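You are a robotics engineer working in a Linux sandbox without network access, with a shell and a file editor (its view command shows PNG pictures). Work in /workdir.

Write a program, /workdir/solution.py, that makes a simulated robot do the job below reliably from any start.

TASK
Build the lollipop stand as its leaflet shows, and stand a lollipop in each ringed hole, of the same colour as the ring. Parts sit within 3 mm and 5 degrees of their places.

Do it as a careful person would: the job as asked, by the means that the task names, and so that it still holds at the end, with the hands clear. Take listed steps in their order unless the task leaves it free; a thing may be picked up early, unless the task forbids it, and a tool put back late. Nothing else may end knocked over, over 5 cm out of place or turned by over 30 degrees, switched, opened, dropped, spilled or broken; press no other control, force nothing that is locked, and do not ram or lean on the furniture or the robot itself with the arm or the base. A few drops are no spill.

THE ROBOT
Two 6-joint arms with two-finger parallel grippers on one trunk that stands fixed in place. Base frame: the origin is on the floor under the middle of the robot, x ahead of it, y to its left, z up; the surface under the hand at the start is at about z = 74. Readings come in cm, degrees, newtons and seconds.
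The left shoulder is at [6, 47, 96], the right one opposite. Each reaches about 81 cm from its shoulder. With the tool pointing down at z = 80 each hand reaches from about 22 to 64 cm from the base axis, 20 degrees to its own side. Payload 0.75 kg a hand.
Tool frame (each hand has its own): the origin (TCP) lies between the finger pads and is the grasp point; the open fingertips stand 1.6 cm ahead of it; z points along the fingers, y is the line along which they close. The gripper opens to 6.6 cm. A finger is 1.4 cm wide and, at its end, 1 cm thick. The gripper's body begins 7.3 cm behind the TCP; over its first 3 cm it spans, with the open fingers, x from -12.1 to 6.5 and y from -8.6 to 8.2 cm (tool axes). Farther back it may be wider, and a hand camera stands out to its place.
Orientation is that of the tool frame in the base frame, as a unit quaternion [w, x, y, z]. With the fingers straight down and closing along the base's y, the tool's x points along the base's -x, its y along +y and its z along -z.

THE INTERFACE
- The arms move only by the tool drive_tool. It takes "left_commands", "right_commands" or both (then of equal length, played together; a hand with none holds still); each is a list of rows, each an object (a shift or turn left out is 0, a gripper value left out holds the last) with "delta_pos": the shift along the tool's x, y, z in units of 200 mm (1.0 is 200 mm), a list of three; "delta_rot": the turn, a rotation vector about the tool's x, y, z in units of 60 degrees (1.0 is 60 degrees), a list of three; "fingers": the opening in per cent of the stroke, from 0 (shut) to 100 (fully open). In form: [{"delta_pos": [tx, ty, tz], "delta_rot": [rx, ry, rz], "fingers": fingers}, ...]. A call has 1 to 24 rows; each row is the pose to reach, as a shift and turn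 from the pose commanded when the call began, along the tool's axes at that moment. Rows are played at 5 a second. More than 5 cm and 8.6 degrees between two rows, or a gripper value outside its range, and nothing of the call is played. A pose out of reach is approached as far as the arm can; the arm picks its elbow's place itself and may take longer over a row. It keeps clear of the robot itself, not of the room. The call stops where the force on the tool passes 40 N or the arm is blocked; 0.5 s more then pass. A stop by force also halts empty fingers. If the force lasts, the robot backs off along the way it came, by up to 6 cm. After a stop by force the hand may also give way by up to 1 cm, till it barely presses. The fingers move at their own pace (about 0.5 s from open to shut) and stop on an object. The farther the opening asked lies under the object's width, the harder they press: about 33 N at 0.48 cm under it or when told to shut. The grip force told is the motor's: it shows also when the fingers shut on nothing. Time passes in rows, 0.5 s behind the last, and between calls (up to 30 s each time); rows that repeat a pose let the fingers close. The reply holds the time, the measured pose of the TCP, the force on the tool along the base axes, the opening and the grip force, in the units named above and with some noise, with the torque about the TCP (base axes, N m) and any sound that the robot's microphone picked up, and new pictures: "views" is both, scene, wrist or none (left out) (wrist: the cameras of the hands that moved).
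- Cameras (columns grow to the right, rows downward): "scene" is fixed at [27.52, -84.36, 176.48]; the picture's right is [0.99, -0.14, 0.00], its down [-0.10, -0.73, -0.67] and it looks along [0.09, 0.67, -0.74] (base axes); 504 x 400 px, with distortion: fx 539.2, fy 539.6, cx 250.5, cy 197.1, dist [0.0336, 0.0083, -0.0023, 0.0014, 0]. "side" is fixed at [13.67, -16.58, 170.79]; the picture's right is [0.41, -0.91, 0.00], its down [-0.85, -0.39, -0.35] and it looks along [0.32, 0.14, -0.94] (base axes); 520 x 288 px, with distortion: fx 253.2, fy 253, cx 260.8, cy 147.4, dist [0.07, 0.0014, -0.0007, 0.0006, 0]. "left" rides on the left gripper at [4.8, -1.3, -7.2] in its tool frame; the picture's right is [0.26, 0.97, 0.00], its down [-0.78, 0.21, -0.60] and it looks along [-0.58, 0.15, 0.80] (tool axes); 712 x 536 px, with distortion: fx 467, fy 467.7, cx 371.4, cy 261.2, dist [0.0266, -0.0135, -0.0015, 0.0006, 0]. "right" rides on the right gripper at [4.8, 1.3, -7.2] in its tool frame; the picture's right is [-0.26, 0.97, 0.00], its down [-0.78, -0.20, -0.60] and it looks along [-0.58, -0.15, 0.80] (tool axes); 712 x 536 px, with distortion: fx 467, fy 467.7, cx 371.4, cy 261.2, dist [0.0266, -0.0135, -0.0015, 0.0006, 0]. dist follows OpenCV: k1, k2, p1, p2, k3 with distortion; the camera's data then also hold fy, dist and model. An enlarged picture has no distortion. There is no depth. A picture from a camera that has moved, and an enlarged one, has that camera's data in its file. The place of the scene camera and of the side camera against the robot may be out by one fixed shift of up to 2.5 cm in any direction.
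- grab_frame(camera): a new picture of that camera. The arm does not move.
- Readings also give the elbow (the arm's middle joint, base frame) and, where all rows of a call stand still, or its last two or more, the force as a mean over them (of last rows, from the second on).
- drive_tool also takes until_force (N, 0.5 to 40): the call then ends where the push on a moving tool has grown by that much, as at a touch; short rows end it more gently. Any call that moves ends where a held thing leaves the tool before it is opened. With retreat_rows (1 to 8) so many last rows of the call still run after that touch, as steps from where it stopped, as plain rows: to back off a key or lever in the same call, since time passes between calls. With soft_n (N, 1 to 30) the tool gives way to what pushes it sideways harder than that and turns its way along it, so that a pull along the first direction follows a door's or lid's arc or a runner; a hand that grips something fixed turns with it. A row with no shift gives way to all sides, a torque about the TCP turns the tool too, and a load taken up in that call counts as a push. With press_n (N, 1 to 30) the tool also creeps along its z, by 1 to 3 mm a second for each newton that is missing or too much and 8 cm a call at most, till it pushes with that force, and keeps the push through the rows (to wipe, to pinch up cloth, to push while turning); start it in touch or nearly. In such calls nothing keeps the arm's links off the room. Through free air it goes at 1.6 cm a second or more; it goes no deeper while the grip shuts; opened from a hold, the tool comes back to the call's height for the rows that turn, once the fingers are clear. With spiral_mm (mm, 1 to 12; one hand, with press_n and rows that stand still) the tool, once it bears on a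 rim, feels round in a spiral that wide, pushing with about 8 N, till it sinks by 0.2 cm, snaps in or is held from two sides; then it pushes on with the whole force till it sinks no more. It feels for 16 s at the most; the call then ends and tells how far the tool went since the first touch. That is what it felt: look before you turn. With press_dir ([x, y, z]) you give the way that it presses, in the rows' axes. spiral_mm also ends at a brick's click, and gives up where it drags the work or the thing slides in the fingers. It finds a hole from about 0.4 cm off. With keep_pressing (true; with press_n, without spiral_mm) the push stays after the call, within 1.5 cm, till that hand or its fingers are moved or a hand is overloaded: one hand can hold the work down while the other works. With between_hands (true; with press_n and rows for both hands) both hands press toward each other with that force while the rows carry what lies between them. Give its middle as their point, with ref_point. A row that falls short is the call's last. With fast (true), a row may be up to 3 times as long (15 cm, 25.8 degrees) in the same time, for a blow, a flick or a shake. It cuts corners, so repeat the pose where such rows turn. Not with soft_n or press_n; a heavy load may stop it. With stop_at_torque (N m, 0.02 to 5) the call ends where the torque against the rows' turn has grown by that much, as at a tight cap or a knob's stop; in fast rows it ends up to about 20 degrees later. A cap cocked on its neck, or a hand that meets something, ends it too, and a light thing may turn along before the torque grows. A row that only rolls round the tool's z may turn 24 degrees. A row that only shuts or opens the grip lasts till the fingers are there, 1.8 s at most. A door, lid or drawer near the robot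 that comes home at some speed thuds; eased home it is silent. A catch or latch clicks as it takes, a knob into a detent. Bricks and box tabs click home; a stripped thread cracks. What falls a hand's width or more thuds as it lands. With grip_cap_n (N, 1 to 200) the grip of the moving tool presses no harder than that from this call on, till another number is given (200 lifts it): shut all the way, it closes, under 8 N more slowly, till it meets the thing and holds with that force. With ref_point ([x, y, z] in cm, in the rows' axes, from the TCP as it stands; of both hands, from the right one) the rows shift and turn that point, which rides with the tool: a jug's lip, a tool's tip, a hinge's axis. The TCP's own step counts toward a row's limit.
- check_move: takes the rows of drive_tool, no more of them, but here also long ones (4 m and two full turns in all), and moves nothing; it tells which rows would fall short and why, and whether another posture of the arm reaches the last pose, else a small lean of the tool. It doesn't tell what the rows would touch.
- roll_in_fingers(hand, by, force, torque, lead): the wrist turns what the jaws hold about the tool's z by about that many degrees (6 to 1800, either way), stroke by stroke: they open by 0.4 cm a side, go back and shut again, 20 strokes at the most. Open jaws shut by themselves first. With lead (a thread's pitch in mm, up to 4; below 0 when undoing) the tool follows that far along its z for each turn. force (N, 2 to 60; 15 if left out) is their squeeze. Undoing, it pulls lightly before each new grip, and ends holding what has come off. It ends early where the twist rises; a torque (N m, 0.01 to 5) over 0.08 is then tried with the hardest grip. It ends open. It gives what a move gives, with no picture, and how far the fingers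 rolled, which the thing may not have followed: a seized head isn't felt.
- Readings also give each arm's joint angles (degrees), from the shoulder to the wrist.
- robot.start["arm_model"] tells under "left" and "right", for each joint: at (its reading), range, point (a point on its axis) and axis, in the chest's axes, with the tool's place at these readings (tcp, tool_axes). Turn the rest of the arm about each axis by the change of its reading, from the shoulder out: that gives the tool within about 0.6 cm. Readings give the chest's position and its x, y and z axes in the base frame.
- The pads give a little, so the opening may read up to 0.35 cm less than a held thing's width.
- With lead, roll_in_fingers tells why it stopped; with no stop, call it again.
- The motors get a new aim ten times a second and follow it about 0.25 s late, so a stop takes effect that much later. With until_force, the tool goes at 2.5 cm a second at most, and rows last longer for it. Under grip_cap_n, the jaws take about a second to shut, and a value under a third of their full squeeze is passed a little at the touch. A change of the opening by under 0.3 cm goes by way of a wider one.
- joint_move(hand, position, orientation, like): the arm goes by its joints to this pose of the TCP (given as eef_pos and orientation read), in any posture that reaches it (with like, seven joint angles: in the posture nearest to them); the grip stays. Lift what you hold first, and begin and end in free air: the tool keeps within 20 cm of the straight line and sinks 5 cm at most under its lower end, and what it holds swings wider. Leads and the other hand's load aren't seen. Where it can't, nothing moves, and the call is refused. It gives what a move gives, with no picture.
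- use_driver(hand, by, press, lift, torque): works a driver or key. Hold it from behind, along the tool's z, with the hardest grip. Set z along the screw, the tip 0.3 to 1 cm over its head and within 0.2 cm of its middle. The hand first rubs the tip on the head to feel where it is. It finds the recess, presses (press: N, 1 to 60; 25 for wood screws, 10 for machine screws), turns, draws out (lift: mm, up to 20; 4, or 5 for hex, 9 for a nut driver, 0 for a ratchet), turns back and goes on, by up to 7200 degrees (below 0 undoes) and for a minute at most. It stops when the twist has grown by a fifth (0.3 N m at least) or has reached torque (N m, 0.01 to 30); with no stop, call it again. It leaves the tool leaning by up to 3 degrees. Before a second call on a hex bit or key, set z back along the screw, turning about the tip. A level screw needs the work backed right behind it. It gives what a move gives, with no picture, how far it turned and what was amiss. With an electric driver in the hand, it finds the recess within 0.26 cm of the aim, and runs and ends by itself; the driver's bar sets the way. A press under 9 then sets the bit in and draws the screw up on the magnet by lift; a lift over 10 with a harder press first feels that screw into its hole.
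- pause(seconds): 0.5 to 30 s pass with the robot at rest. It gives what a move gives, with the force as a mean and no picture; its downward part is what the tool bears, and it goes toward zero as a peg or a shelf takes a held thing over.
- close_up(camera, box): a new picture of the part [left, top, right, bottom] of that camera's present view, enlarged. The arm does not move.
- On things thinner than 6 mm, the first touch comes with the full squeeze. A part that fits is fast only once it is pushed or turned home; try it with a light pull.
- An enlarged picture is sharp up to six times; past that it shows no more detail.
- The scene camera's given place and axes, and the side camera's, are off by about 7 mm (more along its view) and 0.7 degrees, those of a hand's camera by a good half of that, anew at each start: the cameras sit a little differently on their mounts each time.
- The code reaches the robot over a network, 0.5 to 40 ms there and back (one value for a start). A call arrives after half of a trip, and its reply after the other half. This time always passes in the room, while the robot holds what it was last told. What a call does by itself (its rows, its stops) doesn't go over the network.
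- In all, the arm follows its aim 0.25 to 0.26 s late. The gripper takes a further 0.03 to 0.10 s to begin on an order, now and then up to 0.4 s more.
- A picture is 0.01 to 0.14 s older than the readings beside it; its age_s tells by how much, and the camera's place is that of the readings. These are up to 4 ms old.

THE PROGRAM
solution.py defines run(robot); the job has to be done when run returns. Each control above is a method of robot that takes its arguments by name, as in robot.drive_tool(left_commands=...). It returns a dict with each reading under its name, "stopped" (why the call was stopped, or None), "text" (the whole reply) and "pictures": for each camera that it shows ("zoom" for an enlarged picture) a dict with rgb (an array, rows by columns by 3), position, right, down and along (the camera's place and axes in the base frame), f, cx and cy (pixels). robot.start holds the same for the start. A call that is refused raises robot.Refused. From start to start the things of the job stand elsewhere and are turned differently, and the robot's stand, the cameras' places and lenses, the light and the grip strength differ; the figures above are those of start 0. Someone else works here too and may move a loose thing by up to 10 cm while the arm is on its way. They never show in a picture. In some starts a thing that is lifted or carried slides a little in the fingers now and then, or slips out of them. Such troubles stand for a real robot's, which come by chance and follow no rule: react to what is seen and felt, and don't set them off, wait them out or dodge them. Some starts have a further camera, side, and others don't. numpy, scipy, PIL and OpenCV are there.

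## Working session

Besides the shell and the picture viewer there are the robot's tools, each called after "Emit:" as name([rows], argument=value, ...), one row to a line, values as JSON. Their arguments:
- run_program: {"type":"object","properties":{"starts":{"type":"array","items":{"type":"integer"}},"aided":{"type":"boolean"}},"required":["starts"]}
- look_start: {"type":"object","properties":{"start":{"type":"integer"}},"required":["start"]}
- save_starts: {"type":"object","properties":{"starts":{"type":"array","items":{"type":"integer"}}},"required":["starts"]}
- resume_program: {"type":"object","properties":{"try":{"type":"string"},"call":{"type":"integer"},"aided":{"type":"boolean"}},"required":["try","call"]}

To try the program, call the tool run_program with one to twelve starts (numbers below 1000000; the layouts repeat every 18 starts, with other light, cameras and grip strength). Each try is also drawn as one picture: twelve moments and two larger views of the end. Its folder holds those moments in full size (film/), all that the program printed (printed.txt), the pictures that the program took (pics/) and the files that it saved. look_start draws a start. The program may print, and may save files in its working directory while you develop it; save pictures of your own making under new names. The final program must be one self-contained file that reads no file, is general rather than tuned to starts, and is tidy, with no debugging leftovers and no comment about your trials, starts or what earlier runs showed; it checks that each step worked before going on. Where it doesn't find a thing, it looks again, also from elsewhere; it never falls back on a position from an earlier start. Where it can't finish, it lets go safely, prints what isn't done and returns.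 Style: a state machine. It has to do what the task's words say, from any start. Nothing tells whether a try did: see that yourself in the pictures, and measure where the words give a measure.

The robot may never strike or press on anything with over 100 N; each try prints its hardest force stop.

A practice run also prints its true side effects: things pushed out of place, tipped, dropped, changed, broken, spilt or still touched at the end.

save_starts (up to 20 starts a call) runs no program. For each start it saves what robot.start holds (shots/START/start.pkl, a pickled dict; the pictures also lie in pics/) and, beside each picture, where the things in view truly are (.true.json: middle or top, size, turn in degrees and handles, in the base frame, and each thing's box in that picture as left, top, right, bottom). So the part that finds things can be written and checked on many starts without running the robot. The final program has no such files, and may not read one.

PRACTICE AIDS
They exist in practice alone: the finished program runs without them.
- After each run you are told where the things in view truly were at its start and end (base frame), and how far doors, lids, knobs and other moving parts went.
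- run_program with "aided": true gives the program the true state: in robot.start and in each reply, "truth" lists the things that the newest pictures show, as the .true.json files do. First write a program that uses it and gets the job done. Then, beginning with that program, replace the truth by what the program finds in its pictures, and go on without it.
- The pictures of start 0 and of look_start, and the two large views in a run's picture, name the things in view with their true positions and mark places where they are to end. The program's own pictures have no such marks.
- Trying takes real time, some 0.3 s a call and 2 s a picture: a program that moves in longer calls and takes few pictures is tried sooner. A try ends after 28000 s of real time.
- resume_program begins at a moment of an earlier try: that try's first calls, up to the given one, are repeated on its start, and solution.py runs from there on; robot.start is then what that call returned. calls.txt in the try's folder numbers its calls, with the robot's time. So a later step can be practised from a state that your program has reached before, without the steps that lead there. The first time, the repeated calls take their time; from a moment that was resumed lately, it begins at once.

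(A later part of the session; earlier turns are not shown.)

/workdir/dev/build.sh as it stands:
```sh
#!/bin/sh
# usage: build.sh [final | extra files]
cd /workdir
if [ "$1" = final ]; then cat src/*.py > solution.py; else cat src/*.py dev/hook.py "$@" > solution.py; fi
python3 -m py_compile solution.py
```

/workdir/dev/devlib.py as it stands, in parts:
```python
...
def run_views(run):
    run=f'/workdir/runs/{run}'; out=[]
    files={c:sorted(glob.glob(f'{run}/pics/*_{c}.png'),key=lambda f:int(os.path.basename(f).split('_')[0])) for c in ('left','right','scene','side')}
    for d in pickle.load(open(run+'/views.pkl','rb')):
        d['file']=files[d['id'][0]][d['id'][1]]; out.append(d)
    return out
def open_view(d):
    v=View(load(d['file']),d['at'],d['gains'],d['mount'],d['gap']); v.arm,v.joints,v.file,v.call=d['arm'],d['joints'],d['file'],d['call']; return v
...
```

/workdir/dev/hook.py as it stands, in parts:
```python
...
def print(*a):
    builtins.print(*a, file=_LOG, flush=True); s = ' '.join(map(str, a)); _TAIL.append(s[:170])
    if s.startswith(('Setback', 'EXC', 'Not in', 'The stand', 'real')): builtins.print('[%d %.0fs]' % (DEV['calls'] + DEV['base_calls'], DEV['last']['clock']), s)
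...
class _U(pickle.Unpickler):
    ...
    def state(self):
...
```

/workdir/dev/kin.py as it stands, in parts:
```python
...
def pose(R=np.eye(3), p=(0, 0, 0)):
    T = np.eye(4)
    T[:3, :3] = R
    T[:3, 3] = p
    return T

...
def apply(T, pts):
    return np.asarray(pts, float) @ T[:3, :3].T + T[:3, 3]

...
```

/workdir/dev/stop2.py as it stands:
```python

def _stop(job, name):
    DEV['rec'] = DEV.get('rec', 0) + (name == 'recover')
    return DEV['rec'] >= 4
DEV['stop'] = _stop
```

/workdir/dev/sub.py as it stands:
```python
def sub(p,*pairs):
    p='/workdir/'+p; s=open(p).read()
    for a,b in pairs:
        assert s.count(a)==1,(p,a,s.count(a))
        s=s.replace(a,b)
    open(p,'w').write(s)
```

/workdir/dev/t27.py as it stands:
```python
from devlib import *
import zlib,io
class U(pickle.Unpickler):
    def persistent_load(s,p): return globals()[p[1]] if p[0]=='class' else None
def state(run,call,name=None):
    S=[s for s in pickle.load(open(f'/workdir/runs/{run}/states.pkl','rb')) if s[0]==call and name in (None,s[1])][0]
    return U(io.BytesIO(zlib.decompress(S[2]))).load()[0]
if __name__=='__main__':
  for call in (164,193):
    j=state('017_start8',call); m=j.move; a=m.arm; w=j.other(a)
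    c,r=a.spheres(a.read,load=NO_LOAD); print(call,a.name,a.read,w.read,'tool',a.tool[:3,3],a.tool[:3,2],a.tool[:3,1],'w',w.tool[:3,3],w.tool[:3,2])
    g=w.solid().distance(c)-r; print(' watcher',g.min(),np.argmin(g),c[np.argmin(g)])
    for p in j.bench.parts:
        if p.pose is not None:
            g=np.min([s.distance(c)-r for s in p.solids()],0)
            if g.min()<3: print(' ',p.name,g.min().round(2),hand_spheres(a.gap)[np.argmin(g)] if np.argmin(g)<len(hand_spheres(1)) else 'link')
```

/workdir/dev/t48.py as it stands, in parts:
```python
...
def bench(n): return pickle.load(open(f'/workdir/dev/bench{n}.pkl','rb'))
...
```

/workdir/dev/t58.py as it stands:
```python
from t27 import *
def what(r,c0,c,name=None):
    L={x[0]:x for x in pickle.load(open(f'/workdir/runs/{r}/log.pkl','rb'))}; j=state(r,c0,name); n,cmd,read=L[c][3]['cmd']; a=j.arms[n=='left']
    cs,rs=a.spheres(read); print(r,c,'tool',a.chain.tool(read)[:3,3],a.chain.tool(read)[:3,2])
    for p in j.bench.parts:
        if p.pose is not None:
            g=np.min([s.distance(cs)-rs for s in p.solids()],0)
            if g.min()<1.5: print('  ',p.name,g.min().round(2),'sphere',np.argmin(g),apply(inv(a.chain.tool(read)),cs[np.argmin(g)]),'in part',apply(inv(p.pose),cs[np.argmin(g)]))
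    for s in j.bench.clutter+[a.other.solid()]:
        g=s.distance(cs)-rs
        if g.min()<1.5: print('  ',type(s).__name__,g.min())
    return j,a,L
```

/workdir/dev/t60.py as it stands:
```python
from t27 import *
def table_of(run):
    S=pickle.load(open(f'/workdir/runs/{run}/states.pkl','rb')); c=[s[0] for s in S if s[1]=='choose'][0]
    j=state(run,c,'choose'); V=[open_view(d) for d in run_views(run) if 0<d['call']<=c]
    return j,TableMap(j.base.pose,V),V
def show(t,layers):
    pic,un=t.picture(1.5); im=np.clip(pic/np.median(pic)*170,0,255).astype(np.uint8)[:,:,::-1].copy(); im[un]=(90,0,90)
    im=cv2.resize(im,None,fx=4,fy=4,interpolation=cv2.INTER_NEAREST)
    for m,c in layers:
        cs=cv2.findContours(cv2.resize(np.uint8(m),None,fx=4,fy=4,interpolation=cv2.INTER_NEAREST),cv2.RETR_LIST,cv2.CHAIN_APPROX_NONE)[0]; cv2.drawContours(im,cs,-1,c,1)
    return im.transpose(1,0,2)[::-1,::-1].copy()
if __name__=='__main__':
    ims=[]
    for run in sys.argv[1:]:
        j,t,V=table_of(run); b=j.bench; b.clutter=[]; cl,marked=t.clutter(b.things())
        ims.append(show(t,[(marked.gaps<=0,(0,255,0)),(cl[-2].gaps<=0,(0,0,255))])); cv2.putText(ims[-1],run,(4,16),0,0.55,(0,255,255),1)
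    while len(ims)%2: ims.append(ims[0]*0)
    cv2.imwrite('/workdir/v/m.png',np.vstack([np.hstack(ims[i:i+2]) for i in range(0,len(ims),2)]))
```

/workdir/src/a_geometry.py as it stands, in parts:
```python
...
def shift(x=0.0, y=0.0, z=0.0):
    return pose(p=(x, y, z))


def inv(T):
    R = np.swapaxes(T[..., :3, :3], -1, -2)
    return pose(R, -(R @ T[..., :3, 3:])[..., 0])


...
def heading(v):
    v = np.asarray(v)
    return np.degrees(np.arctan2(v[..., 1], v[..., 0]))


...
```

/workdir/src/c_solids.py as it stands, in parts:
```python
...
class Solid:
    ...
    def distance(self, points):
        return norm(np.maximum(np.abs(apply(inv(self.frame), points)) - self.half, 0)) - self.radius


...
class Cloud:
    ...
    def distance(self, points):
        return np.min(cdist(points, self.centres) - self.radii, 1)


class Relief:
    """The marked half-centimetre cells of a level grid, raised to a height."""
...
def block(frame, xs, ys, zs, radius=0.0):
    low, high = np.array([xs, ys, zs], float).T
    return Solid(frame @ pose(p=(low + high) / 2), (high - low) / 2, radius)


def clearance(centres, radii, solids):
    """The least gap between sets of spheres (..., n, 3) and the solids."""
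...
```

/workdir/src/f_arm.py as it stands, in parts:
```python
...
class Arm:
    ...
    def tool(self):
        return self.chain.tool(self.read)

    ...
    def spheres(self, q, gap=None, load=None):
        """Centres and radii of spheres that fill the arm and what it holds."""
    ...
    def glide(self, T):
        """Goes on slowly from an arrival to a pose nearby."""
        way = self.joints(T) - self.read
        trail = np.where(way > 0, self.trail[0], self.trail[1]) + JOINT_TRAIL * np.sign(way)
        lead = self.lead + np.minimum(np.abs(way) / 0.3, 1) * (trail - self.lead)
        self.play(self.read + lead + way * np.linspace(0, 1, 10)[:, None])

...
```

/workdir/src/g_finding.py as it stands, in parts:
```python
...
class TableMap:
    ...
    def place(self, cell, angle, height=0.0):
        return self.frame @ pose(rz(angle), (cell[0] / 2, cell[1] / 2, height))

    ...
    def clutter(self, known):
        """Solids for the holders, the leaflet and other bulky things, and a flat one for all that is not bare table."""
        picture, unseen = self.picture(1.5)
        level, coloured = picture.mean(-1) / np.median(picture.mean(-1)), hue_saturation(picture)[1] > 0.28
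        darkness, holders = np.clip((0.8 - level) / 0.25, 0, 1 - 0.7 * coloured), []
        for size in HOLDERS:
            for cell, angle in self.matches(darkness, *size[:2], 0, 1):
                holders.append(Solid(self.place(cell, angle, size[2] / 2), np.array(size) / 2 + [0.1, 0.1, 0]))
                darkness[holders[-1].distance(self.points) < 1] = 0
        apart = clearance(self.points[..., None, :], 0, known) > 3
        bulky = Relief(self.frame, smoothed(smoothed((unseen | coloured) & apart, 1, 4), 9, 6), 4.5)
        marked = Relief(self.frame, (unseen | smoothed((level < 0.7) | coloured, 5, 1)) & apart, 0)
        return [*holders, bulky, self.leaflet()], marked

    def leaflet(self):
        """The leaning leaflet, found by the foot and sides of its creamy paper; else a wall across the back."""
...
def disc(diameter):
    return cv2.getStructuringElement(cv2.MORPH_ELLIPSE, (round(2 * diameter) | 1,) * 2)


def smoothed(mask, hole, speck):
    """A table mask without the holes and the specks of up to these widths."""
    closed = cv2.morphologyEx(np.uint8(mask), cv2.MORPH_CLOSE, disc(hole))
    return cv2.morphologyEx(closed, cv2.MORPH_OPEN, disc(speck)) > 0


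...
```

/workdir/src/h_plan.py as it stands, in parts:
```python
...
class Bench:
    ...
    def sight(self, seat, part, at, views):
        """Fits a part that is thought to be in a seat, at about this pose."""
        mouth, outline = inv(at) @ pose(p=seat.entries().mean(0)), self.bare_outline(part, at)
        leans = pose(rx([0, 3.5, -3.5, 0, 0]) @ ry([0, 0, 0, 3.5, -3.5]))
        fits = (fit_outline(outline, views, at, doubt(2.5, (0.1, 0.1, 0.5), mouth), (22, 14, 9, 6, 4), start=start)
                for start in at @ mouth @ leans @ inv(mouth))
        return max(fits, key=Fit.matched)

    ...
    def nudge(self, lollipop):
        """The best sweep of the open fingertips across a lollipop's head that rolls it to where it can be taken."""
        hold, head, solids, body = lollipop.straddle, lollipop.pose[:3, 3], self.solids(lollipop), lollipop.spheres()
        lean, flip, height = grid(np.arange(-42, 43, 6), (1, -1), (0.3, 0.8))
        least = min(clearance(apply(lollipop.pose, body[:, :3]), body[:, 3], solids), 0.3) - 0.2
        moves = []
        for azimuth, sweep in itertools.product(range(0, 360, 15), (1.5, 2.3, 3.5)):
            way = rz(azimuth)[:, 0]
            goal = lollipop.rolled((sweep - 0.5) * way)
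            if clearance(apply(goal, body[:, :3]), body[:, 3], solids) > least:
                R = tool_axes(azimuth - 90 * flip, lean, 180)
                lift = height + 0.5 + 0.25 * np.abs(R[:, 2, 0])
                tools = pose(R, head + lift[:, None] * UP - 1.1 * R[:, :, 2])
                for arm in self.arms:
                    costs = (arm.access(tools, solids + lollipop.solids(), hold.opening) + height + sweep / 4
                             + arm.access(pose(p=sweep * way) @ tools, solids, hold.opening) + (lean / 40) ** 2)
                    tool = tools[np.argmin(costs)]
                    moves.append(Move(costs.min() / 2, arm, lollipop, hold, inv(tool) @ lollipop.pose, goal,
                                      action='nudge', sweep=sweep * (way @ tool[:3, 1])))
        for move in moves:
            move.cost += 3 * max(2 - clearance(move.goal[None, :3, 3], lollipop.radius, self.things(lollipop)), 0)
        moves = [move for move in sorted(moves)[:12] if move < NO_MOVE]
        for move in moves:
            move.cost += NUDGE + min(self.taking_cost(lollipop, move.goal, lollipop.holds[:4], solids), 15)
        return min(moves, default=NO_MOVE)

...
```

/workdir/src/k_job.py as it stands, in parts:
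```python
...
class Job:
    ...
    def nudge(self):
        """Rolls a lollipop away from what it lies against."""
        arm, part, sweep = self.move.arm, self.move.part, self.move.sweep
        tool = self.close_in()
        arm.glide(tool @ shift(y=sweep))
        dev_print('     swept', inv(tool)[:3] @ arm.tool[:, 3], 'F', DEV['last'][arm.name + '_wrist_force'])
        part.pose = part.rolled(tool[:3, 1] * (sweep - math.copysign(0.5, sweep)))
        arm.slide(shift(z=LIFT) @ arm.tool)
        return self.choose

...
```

View /workdir/v/m.png

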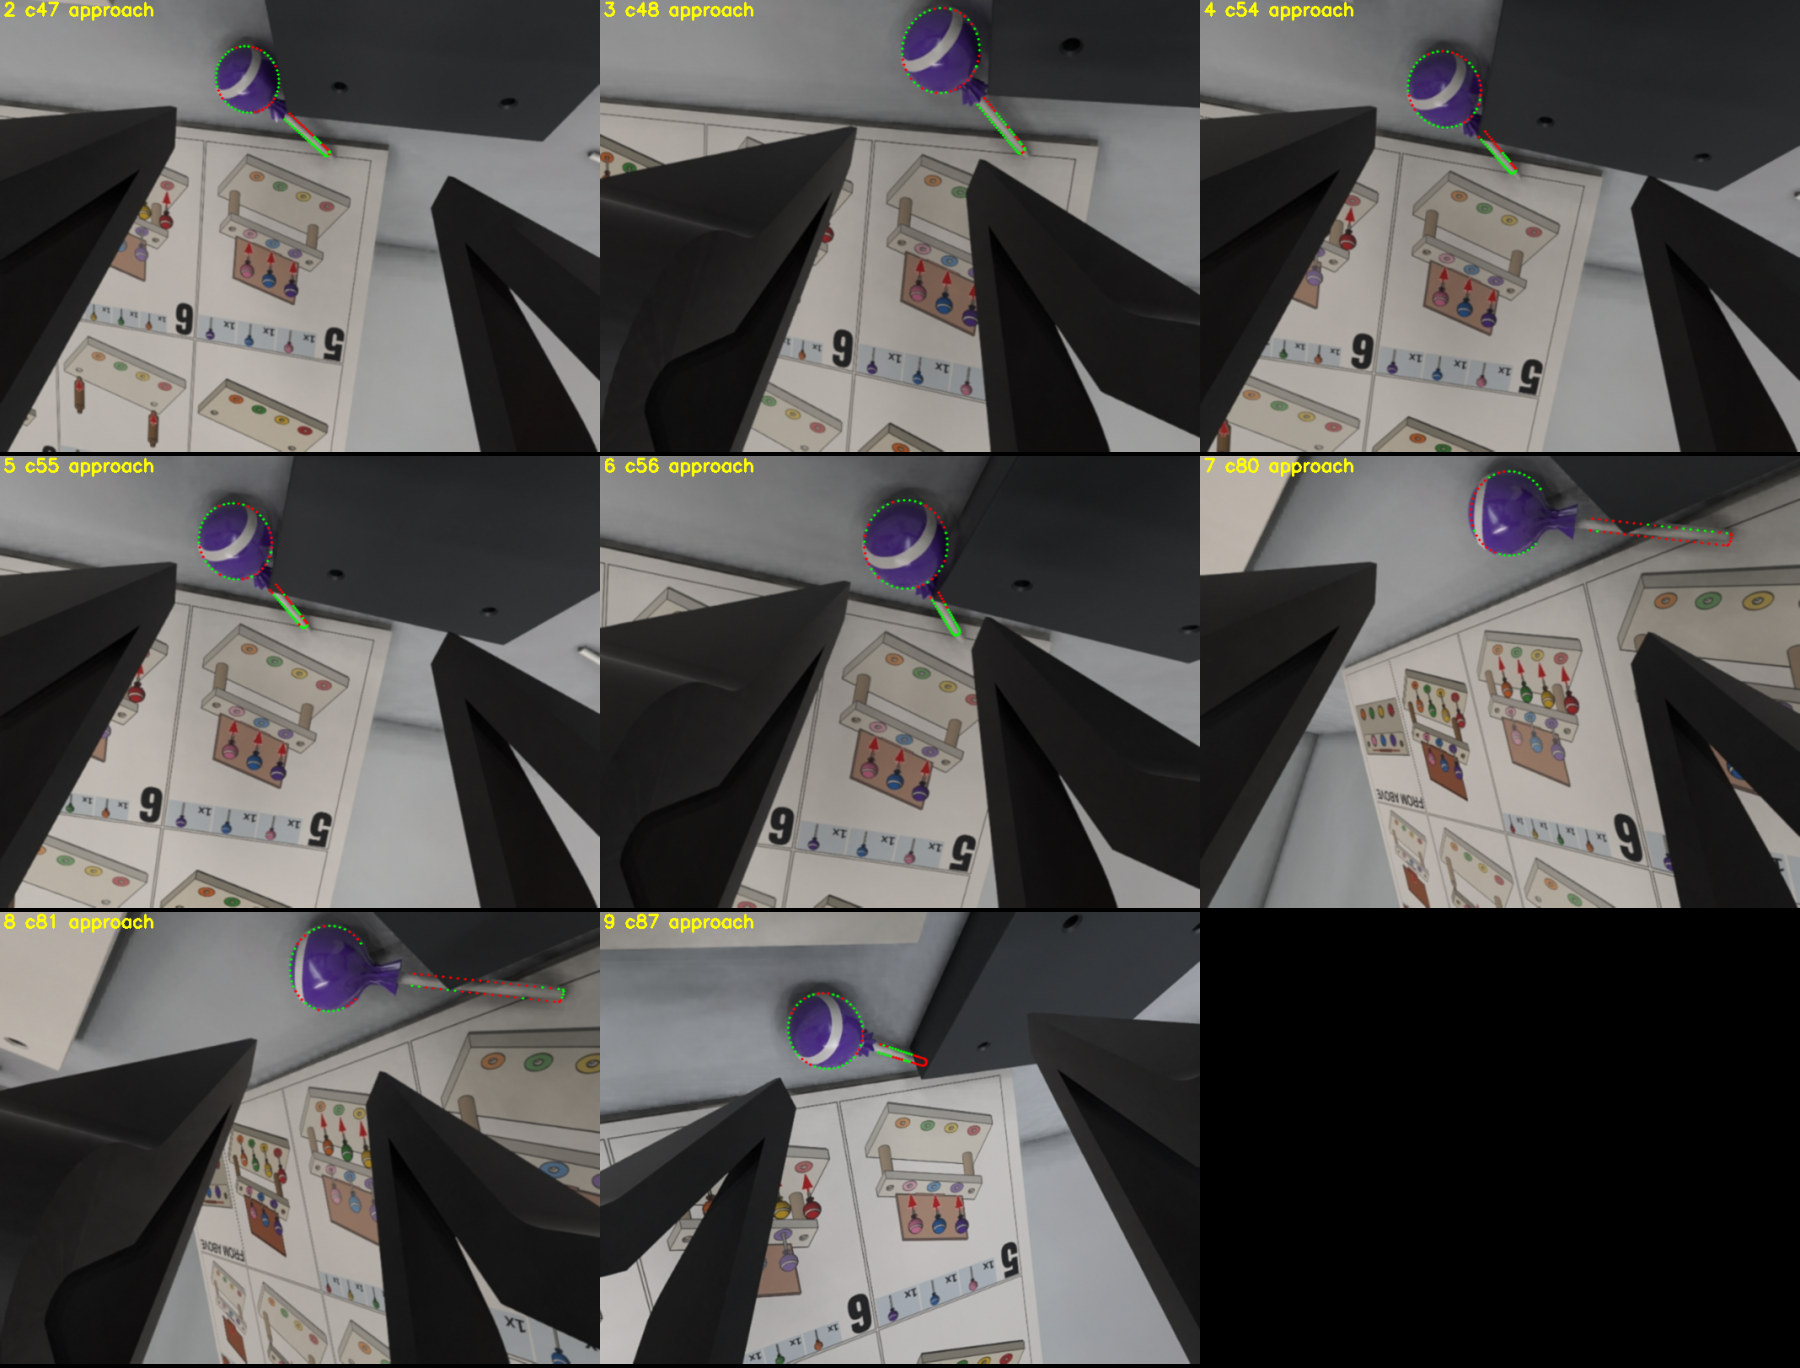

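```bash
cd /workdir/dev; python3 - <<'E'
from t58 import *
for c in (49,50,51,52):
    j,a,L=what('029_start103',48,c,'nudge'); m=j.move
    q=L[c][3]['cmd'][2]; cs,rs=a.spheres(q); T=a.chain.tool(q)
    g=j.bench.clutter[0].distance(cs)-rs; o=np.argsort(g)[:3]; print('   holder',g[o],apply(inv(T),cs[o]),cs[o]); print('   leaflet',(j.bench.clutter[-1].distance(cs)-rs).min(), 'gap',L[c][3]['left_finger_gap'], 'tq',L[c][3]['left_torque'])
T=m.part.pose@inv(m.held); print('goal',T[:3,3],T[:3,2],T[:3,1],'head',m.part.pose[:3,3],m.hold.opening)
print([(p.name,p.pose[:3,3]) for p in j.bench.lollipops])
j=state('029_start103',78,'choose')
for s in j.bench.clutter[:2]: print(s.frame[:3,3],heading(s.frame[:3,0]),s.half)
print([(p.name,p.pose[:3,3]) for p in j.bench.lollipops])
E
cat ../runs/029_start103/printed.txt | tail -5
```

```text
029_start103 49 tool [57.68  6.09 78.08] [ 0.51 -0.22 -0.83]
   purple lollipop 0.67 sphere 2 [ 0.25 -2.    1.1 ] in part [ 1.58 -1.32  1.45]
   Solid 0.44924261314959757
   holder [0.45 0.75 0.85] [[ 0.25  2.    1.1 ]
 [-0.25  2.    1.1 ]
 [ 0.6   2.05  0.3 ]] [[58.71  7.8  76.93]
 [59.1   7.67 77.21]
 [58.04  8.11 77.4 ]]
   leaflet 5.086317575875341 gap 3.01 tq [-0.01, 0.03, 0.05]
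029_start103 50 tool [57.76  6.22 78.06] [ 0.51 -0.22 -0.83]
   purple lollipop 0.54 sphere 2 [ 0.25 -2.    1.1 ] in part [ 1.56 -1.24  1.32]
   Solid 0.4210922248925778
   holder [0.42 0.71 0.84] [[ 0.25  2.    1.1 ]
 [-0.25  2.    1.1 ]
 [ 0.6   2.05  0.3 ]] [[58.79  7.93 76.92]
 [59.19  7.8  77.2 ]
 [58.12  8.24 77.39]]
   leaflet 5.0022178578396925 gap 3.01 tq [0.09, 0.04, 0.04]
029_start103 51 tool [57.55  5.94 78.07] [ 0.51 -0.23 -0.83]
   purple lollipop 0.57 sphere 3 [0.25 2.   1.1 ] in part [ 1.54  1.37 -1.27]
   Solid 0.4684851664398926
   holder [0.47 0.77 0.83] [[ 0.25  2.    1.1 ]
 [-0.25  2.    1.1 ]
 [ 0.6   2.05  0.3 ]] [[58.59  7.64 76.91]
 [58.98  7.51 77.19]
 [57.92  7.96 77.38]]
   leaflet 5.186994191950319 gap 3.01 tq [0.06, -0.17, 0.08]
029_start103 52 tool [57.3   4.43 78.08] [ 0.51 -0.22 -0.83]
   purple lollipop -0.3 sphere 3 [0.25 2.   1.1 ] in part [ 1.5   0.15 -0.35]
   holder [1.51 1.55 1.68] [[ 0.6   2.05  0.3 ]
 [ 0.25  2.    1.1 ]
 [ 0.8   2.21 -0.7 ]] [[57.64  6.45 77.41]
 [58.32  6.14 76.94]
 [57.02  6.86 78.12]]
   leaflet 5.457208240290317 gap 3.05 tq [0.08, -0.03, -0.05]
goal [57.51  6.09 77.82] [ 0.51 -0.22 -0.83] [ 0.33  0.94 -0.05] head [57.99  5.81 75.46] 3.0
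[('pink lollipop', array([30.69, 10.4 , 75.3 ])), ('blue lollipop', array([39.66, 22.59, 75.35])), ('purple lollipop', array([57.99,  5.81, 75.46])), ('orange lollipop', array([32.77, 21.86, 75.32])), ('green lollipop', array([64.61, 29.89, 75.42])), ('yellow lollipop', array([35.07, 27.43, 75.35])), ('red lollipop', array([45.94, 21.72, 75.36])), ('brown lollipop', array([43.72,  9.86, 81.83]))]
[50.24 11.09 75.  ] 0.5893218966826068 [12.1  5.7  1. ]
[ 40.2  -33.02  75.  ] 109.92265523001593 [7.6 7.1 1. ]
[('pink lollipop', array([30.69, 10.33, 75.35])), ('blue lollipop', array([39.64, 22.54, 75.34])), ('purple lollipop', array([59.47,  2.43, 75.37])), ('orange lollipop', array([32.75, 21.79, 75.37])), ('green lollipop', array([64.58, 29.86, 75.39])), ('yellow lollipop', array([35.37, 27.23, 75.36])), ('red lollipop', array([45.94, 21.7 , 75.37])), ('brown lollipop', array([46.25,  8.21, 81.9 ]))]
>     'srcSz' is [3 x 5]


filled 0
[121 301s] real 363 s, cpu 36 s
```

```bash
cd /workdir/dev; python3 - <<'E'
from sub import sub
sub('src/g_finding.py',("""        marked = Relief(self.frame, (unseen | smoothed((level < 0.7) | coloured, 5, 1)) & apart, 0)
        return [*holders, bulky, self.leaflet()], marked
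""","""        sweets = smoothed((level < 0.6) & apart & (clearance(self.points[..., None, :], 0, holders) > 3), 5, 6)
        tray = Relief(self.frame, cv2.dilate(np.uint8(sweets), disc(4)) > 0, 6)
        marked = Relief(self.frame, (unseen | smoothed((level < 0.7) | coloured, 5, 1)) & apart, 0)
        return [*holders, tray, bulky, self.leaflet()], marked
"""),('''"""Solids for the holders, the leaflet and other bulky things, and a flat one for all that is not bare table."""''',
'''"""Solids for the holders, the clear tray, other bulky things and the leaflet; a flat one for all marks."""'''))
sub('src/h_plan.py',("""(1, -1), (0.3, 0.8))""","""(1, -1), (0.3, 0.9))"""),
("""                lift = height + 0.5 + 0.25 * np.abs(R[:, 2, 0])
""","""                lift = height + np.abs(R[:, 2]) @ (0.7, 0, 0.5)
"""))
sub('src/k_job.py',("""        arm.glide(tool @ shift(y=sweep))
""","""        arm.glide(shift(z=max(arm.tool[2, 3] - tool[2, 3], 0)) @ tool @ shift(y=sweep))
"""))
E
sed -i 's/(cl\[-2\].gaps<=0,(0,0,255))\]/(cl[-2].gaps<=0,(0,0,255)),(cl[-3].gaps<=0,(255,255,0))]/' t60.py; rm -f ../v/m.png; python3 t60.py 029_start10{0,1,2,3,4,5,6,7}
python3 - <<'E'
from t27 import *
j=state('029_start101',121,'insert'); m=j.move
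V=[open_view(d) for d in run_views('029_start101')][-2:]
f=j.bench.sight(m.seat,m.part,m.goal,V); print(f.pose[:3,3],f.counts)
for r,c in (('029_start103',46),('029_start107',71)):
    j=state(r,c,'choose'); b=j.bench; p=[p for p in b.lollipops if p.colour==('purple' if c==46 else 'orange')][0]; m=b.nudge(p); T=p.pose@inv(m.held); print(m.cost,m.arm.name,p.pose[:3,3],m.goal[:3,3],T[:3,3],T[:3,2],m.sweep)
E
```

```text
[50.02 -0.19 80.22] {np.str_('pin'): array([40.,  7.,  2.]), np.str_('body'): array([96., 96., 68.]), np.str_('shoulder'): array([40., 34., 10.])}
9.522683813221384 left [58.07  5.87 75.43] [57.61  4.13 75.43] [57.45  6.04 78.04] [ 0.57 -0.15 -0.81] -2.2999999999999994
6.59157370739274 left [55.33 11.77 75.37] [57.93 13.27 75.37] [55.11 12.15 78.02] [ 0.2  -0.35 -0.91] 3.4999999999999996
```

View /workdir/v/m.png

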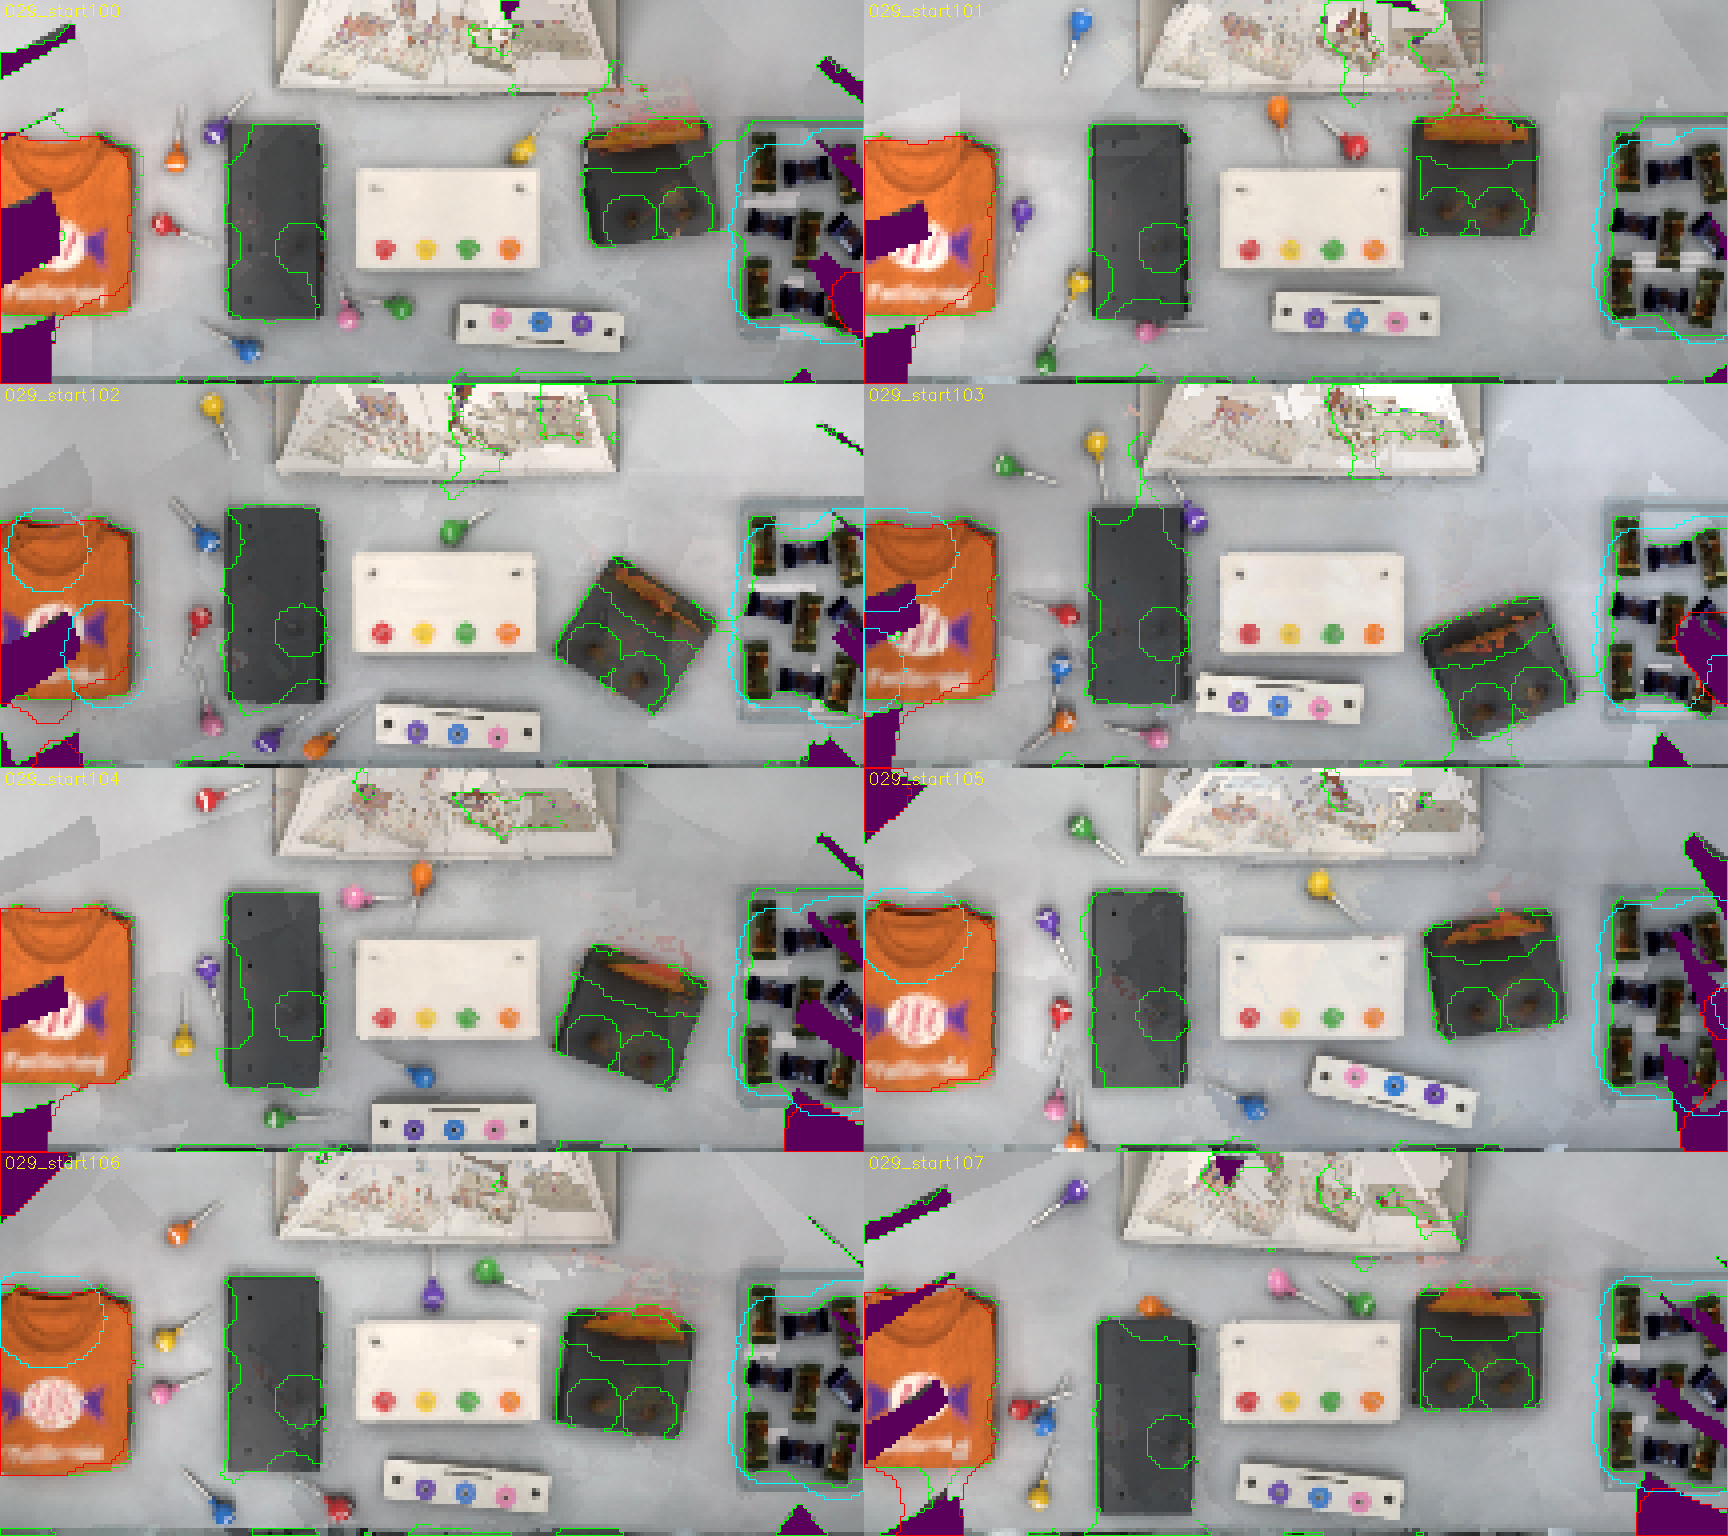

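```bash
cd /workdir/dev; python3 - <<'E'
from sub import sub
sub('src/g_finding.py',("(level < 0.6) & apart & (clearance(self.points[..., None, :], 0, holders) > 3), 5, 6)","(level < 0.4) & apart & (clearance(self.points[..., None, :], 0, holders) > 3), 6, 6)"),
("cv2.dilate(np.uint8(sweets), disc(4)) > 0, 6)","cv2.dilate(np.uint8(sweets), np.ones((13, 9))) > 0, 6)"))
E
sed -i 's/np.ones((13, 9))/np.ones((9, 13))/' ../src/g_finding.py
rm -f ../v/m.png; python3 t60.py 029_start10{0,2,3,6}; cd ..; dev/build.sh dev/stop2.py
```

```text
(no output)
```

View /workdir/v/m.png

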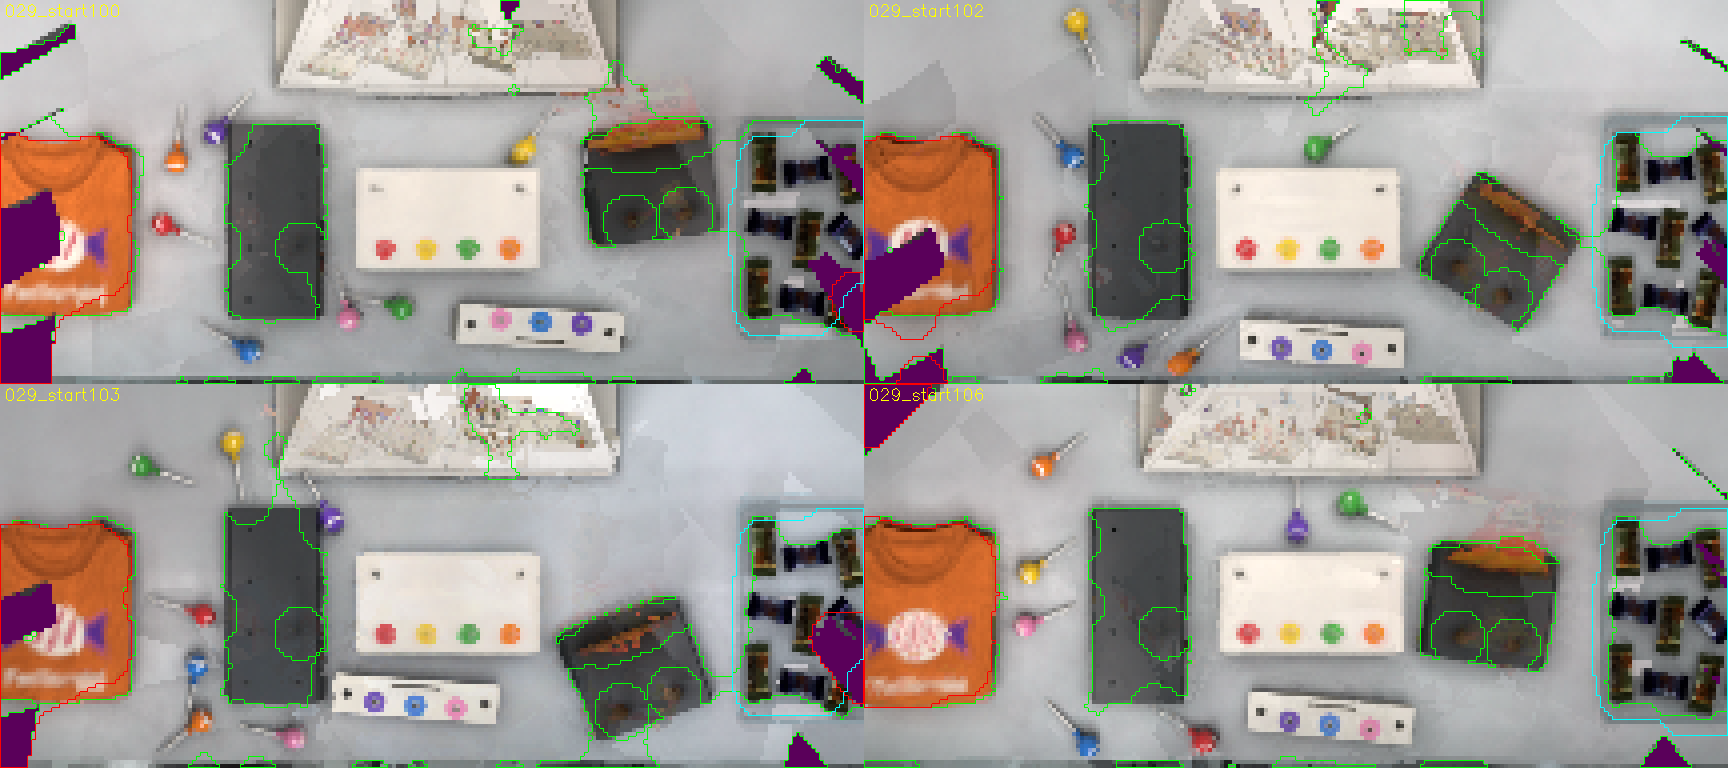

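```bash
cd /workdir/dev; python3 - <<'E'
from sub import sub
sub('src/g_finding.py',("""        tray = Relief(self.frame, cv2.dilate(np.uint8(sweets), np.ones((9, 13))) > 0, 6)
""","""        trays = [block(self.place((x, y), 0), (-2.5, depth / 2 + 2.5), (-1.5, width / 2 + 1.5), (0, 6))
                 for x, y, depth, width, _ in cv2.connectedComponentsWithStats(np.uint8(sweets))[2][1:] if x > 0]
"""),("[*holders, tray, bulky,","[*holders, *trays, bulky,"))
E
sed -i 's/(cl\[-3\].gaps<=0,(255,255,0))/(clearance(t.points[...,None,:],0,cl[2:-2])<=0.01,(255,255,0))/' t60.py
rm -f ../v/m.png; python3 t60.py 029_start10{0,2,3,5}; cd ..; dev/build.sh dev/stop2.py
```

```text
(no output)
```

View /workdir/v/m.png

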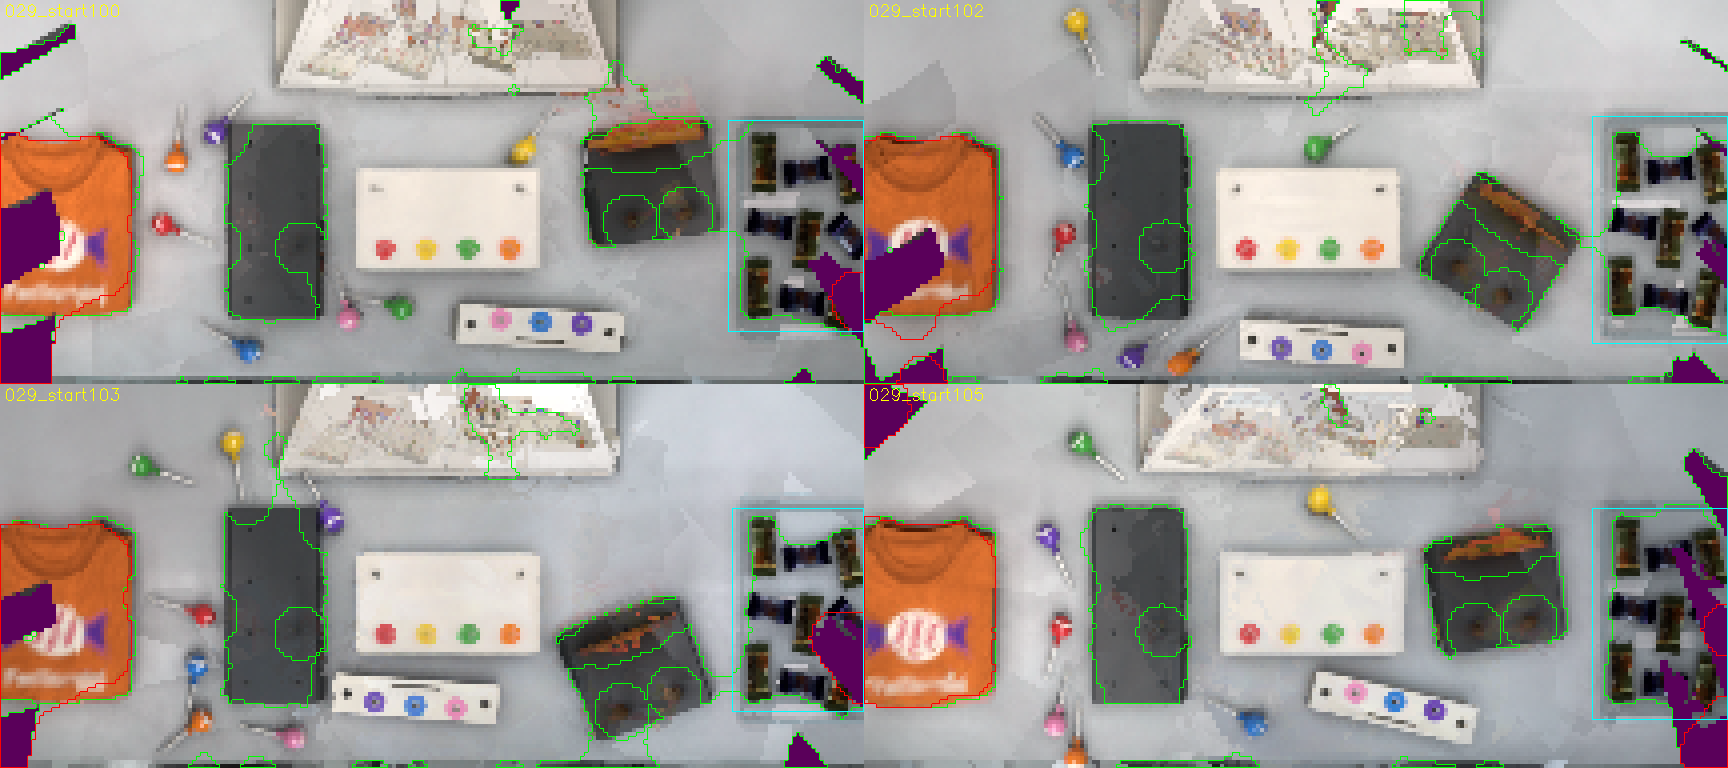

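Emit:
run_program(starts=[121,125])

```text
start 121: the program ran to its end; ended at 721 s after 307 calls; force stops 0; side effects: none; picture: runs/030_start121/film.png
truly, at the start (base frame, cm): stand post middle [33.6, -30.5, 79.5], turned -70.0 degrees; stand post middle [36.0, -37.1, 79.5], turned -70.0 degrees; stand shelf middle [35.3, -4.7, 74.9], turned -94.0 degrees; lollipop sign middle [43.5, -30.7, 80.7], turned -70.0 degrees; purple lollipop middle [60.1, 7.2, 75.3], turned -59.0 degrees; blue lollipop middle [36.5, 23.0, 74.9], turned 81.0 degrees; pink lollipop middle [30.9, 13.3, 74.9], turned -12.0 degrees; red lollipop middle [46.6, 24.4, 74.9], turned -19.0 degrees; yellow lollipop middle [64.4, 17.5, 74.9], turned 104.0 degrees; green lollipop middle [63.5, 26.7, 74.9], turned 164.0 degrees; orange lollipop middle [30.6, 24.2, 74.9], turned 40.0 degrees; brown lollipop middle [43.4, 9.7, 78.8], turned -129.0 degrees; lollipop holder middle [46.8, 13.0, 75.0], turned -90.0 degrees; folded orange t-shirt middle [47.0, 39.5, 77.1], turned -89.0 degrees; folded orange t-shirt middle [47.3, 39.9, 75.0], turned -91.0 degrees; stand base middle [46.8, -8.5, 75.3], turned -90.0 degrees
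truly, at the end (base frame, cm): stand post middle [50.3, 0.1, 80.1], turned 25.0 degrees; stand post middle [50.3, -17.1, 80.1], turned -114.0 degrees; stand shelf middle [50.3, -8.5, 84.5], turned -90.0 degrees; lollipop sign middle [51.6, -8.4, 90.1], turned -90.0 degrees; purple lollipop middle [49.3, -3.3, 88.4], turned 75.0 degrees; blue lollipop middle [49.8, -8.3, 88.4], turned 75.0 degrees; pink lollipop middle [49.8, -13.4, 88.4], turned 93.0 degrees; red lollipop middle [43.3, -0.9, 79.2], turned 61.0 degrees; yellow lollipop middle [43.3, -6.0, 79.2], turned 60.0 degrees; green lollipop middle [43.2, -11.1, 79.2], turned 84.0 degrees; orange lollipop middle [43.3, -15.8, 79.2], turned 49.0 degrees; purple toffee middle [37.0, -53.0, 75.2], turned 172.0 degrees; green toffee middle [38.5, -47.5, 75.2], turned -89.0 degrees; green toffee middle [37.1, -58.1, 75.2], turned 77.0 degrees; folded orange t-shirt middle [47.0, 39.6, 77.1], turned -89.0 degrees; green toffee middle [44.5, -53.7, 75.2], turned -96.0 degrees
[307 721s] The stand is built and filled.
filled 11
[307 721s] real 951 s, cpu 52 s

start 125: the program ran to its end; ended at 835 s after 346 calls; force stops 0; side effects: none; picture: runs/030_start125/film.png
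truly, at the start (base frame, cm): stand post middle [45.3, -26.0, 79.5], turned -91.0 degrees; stand post middle [45.2, -33.0, 79.5], turned -91.0 degrees; stand shelf middle [32.3, -9.8, 74.9], turned -97.0 degrees; lollipop sign middle [54.5, -29.6, 80.7], turned -91.0 degrees; purple lollipop middle [68.1, 22.9, 74.9], turned 35.0 degrees; blue lollipop middle [43.1, 23.4, 74.9], turned -116.0 degrees; pink lollipop middle [57.0, -7.3, 74.9], turned 158.0 degrees; red lollipop middle [43.4, 24.9, 75.2], turned -160.0 degrees; yellow lollipop middle [34.1, 24.5, 74.9], turned -107.0 degrees; green lollipop middle [57.2, -13.0, 74.9], turned -39.0 degrees; orange lollipop middle [54.3, 8.4, 74.9], turned 165.0 degrees; brown lollipop middle [38.0, 8.8, 78.8], turned -129.0 degrees; purple toffee middle [36.5, -67.7, 75.2], turned 168.0 degrees; green toffee middle [37.3, -74.0, 75.2], turned 99.0 degrees; lollipop holder middle [41.4, 12.0, 75.0], turned -90.0 degrees; green toffee middle [38.5, -63.1, 75.2], turned -106.0 degrees
truly, at the end (base frame, cm): stand post middle [50.3, 0.1, 80.1], turned -19.0 degrees; stand post middle [50.3, -17.1, 80.1], turned -60.0 degrees; stand shelf middle [50.3, -8.5, 84.5], turned -90.0 degrees; lollipop sign middle [51.6, -8.5, 90.1], turned -90.0 degrees; purple lollipop middle [49.1, -3.3, 88.4], turned 80.0 degrees; blue lollipop middle [49.8, -8.5, 88.4], turned 88.0 degrees; pink lollipop middle [49.8, -13.3, 88.4], turned 86.0 degrees; red lollipop middle [42.9, -0.8, 79.2], turned 161.0 degrees; yellow lollipop middle [43.3, -5.9, 79.2], turned 59.0 degrees; green lollipop middle [43.1, -11.2, 79.2], turned 88.0 degrees; orange lollipop middle [43.4, -16.0, 79.2], turned 88.0 degrees; purple toffee middle [37.0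, -53.0, 75.2], turned 172.0 degrees; green toffee middle [38.5, -47.5, 75.2], turned -89.0 degrees; green toffee middle [37.1, -58.1, 75.2], turned 77.0 degrees; green toffee middle [44.5, -53.7, 75.2], turned -96.0 degrees; purple toffee middle [46.4, -49.0, 75.2], turned -11.0 degrees
[346 835s] The stand is built and filled.
filled 11
[346 835s] real 1069 s, cpu 54 s
```

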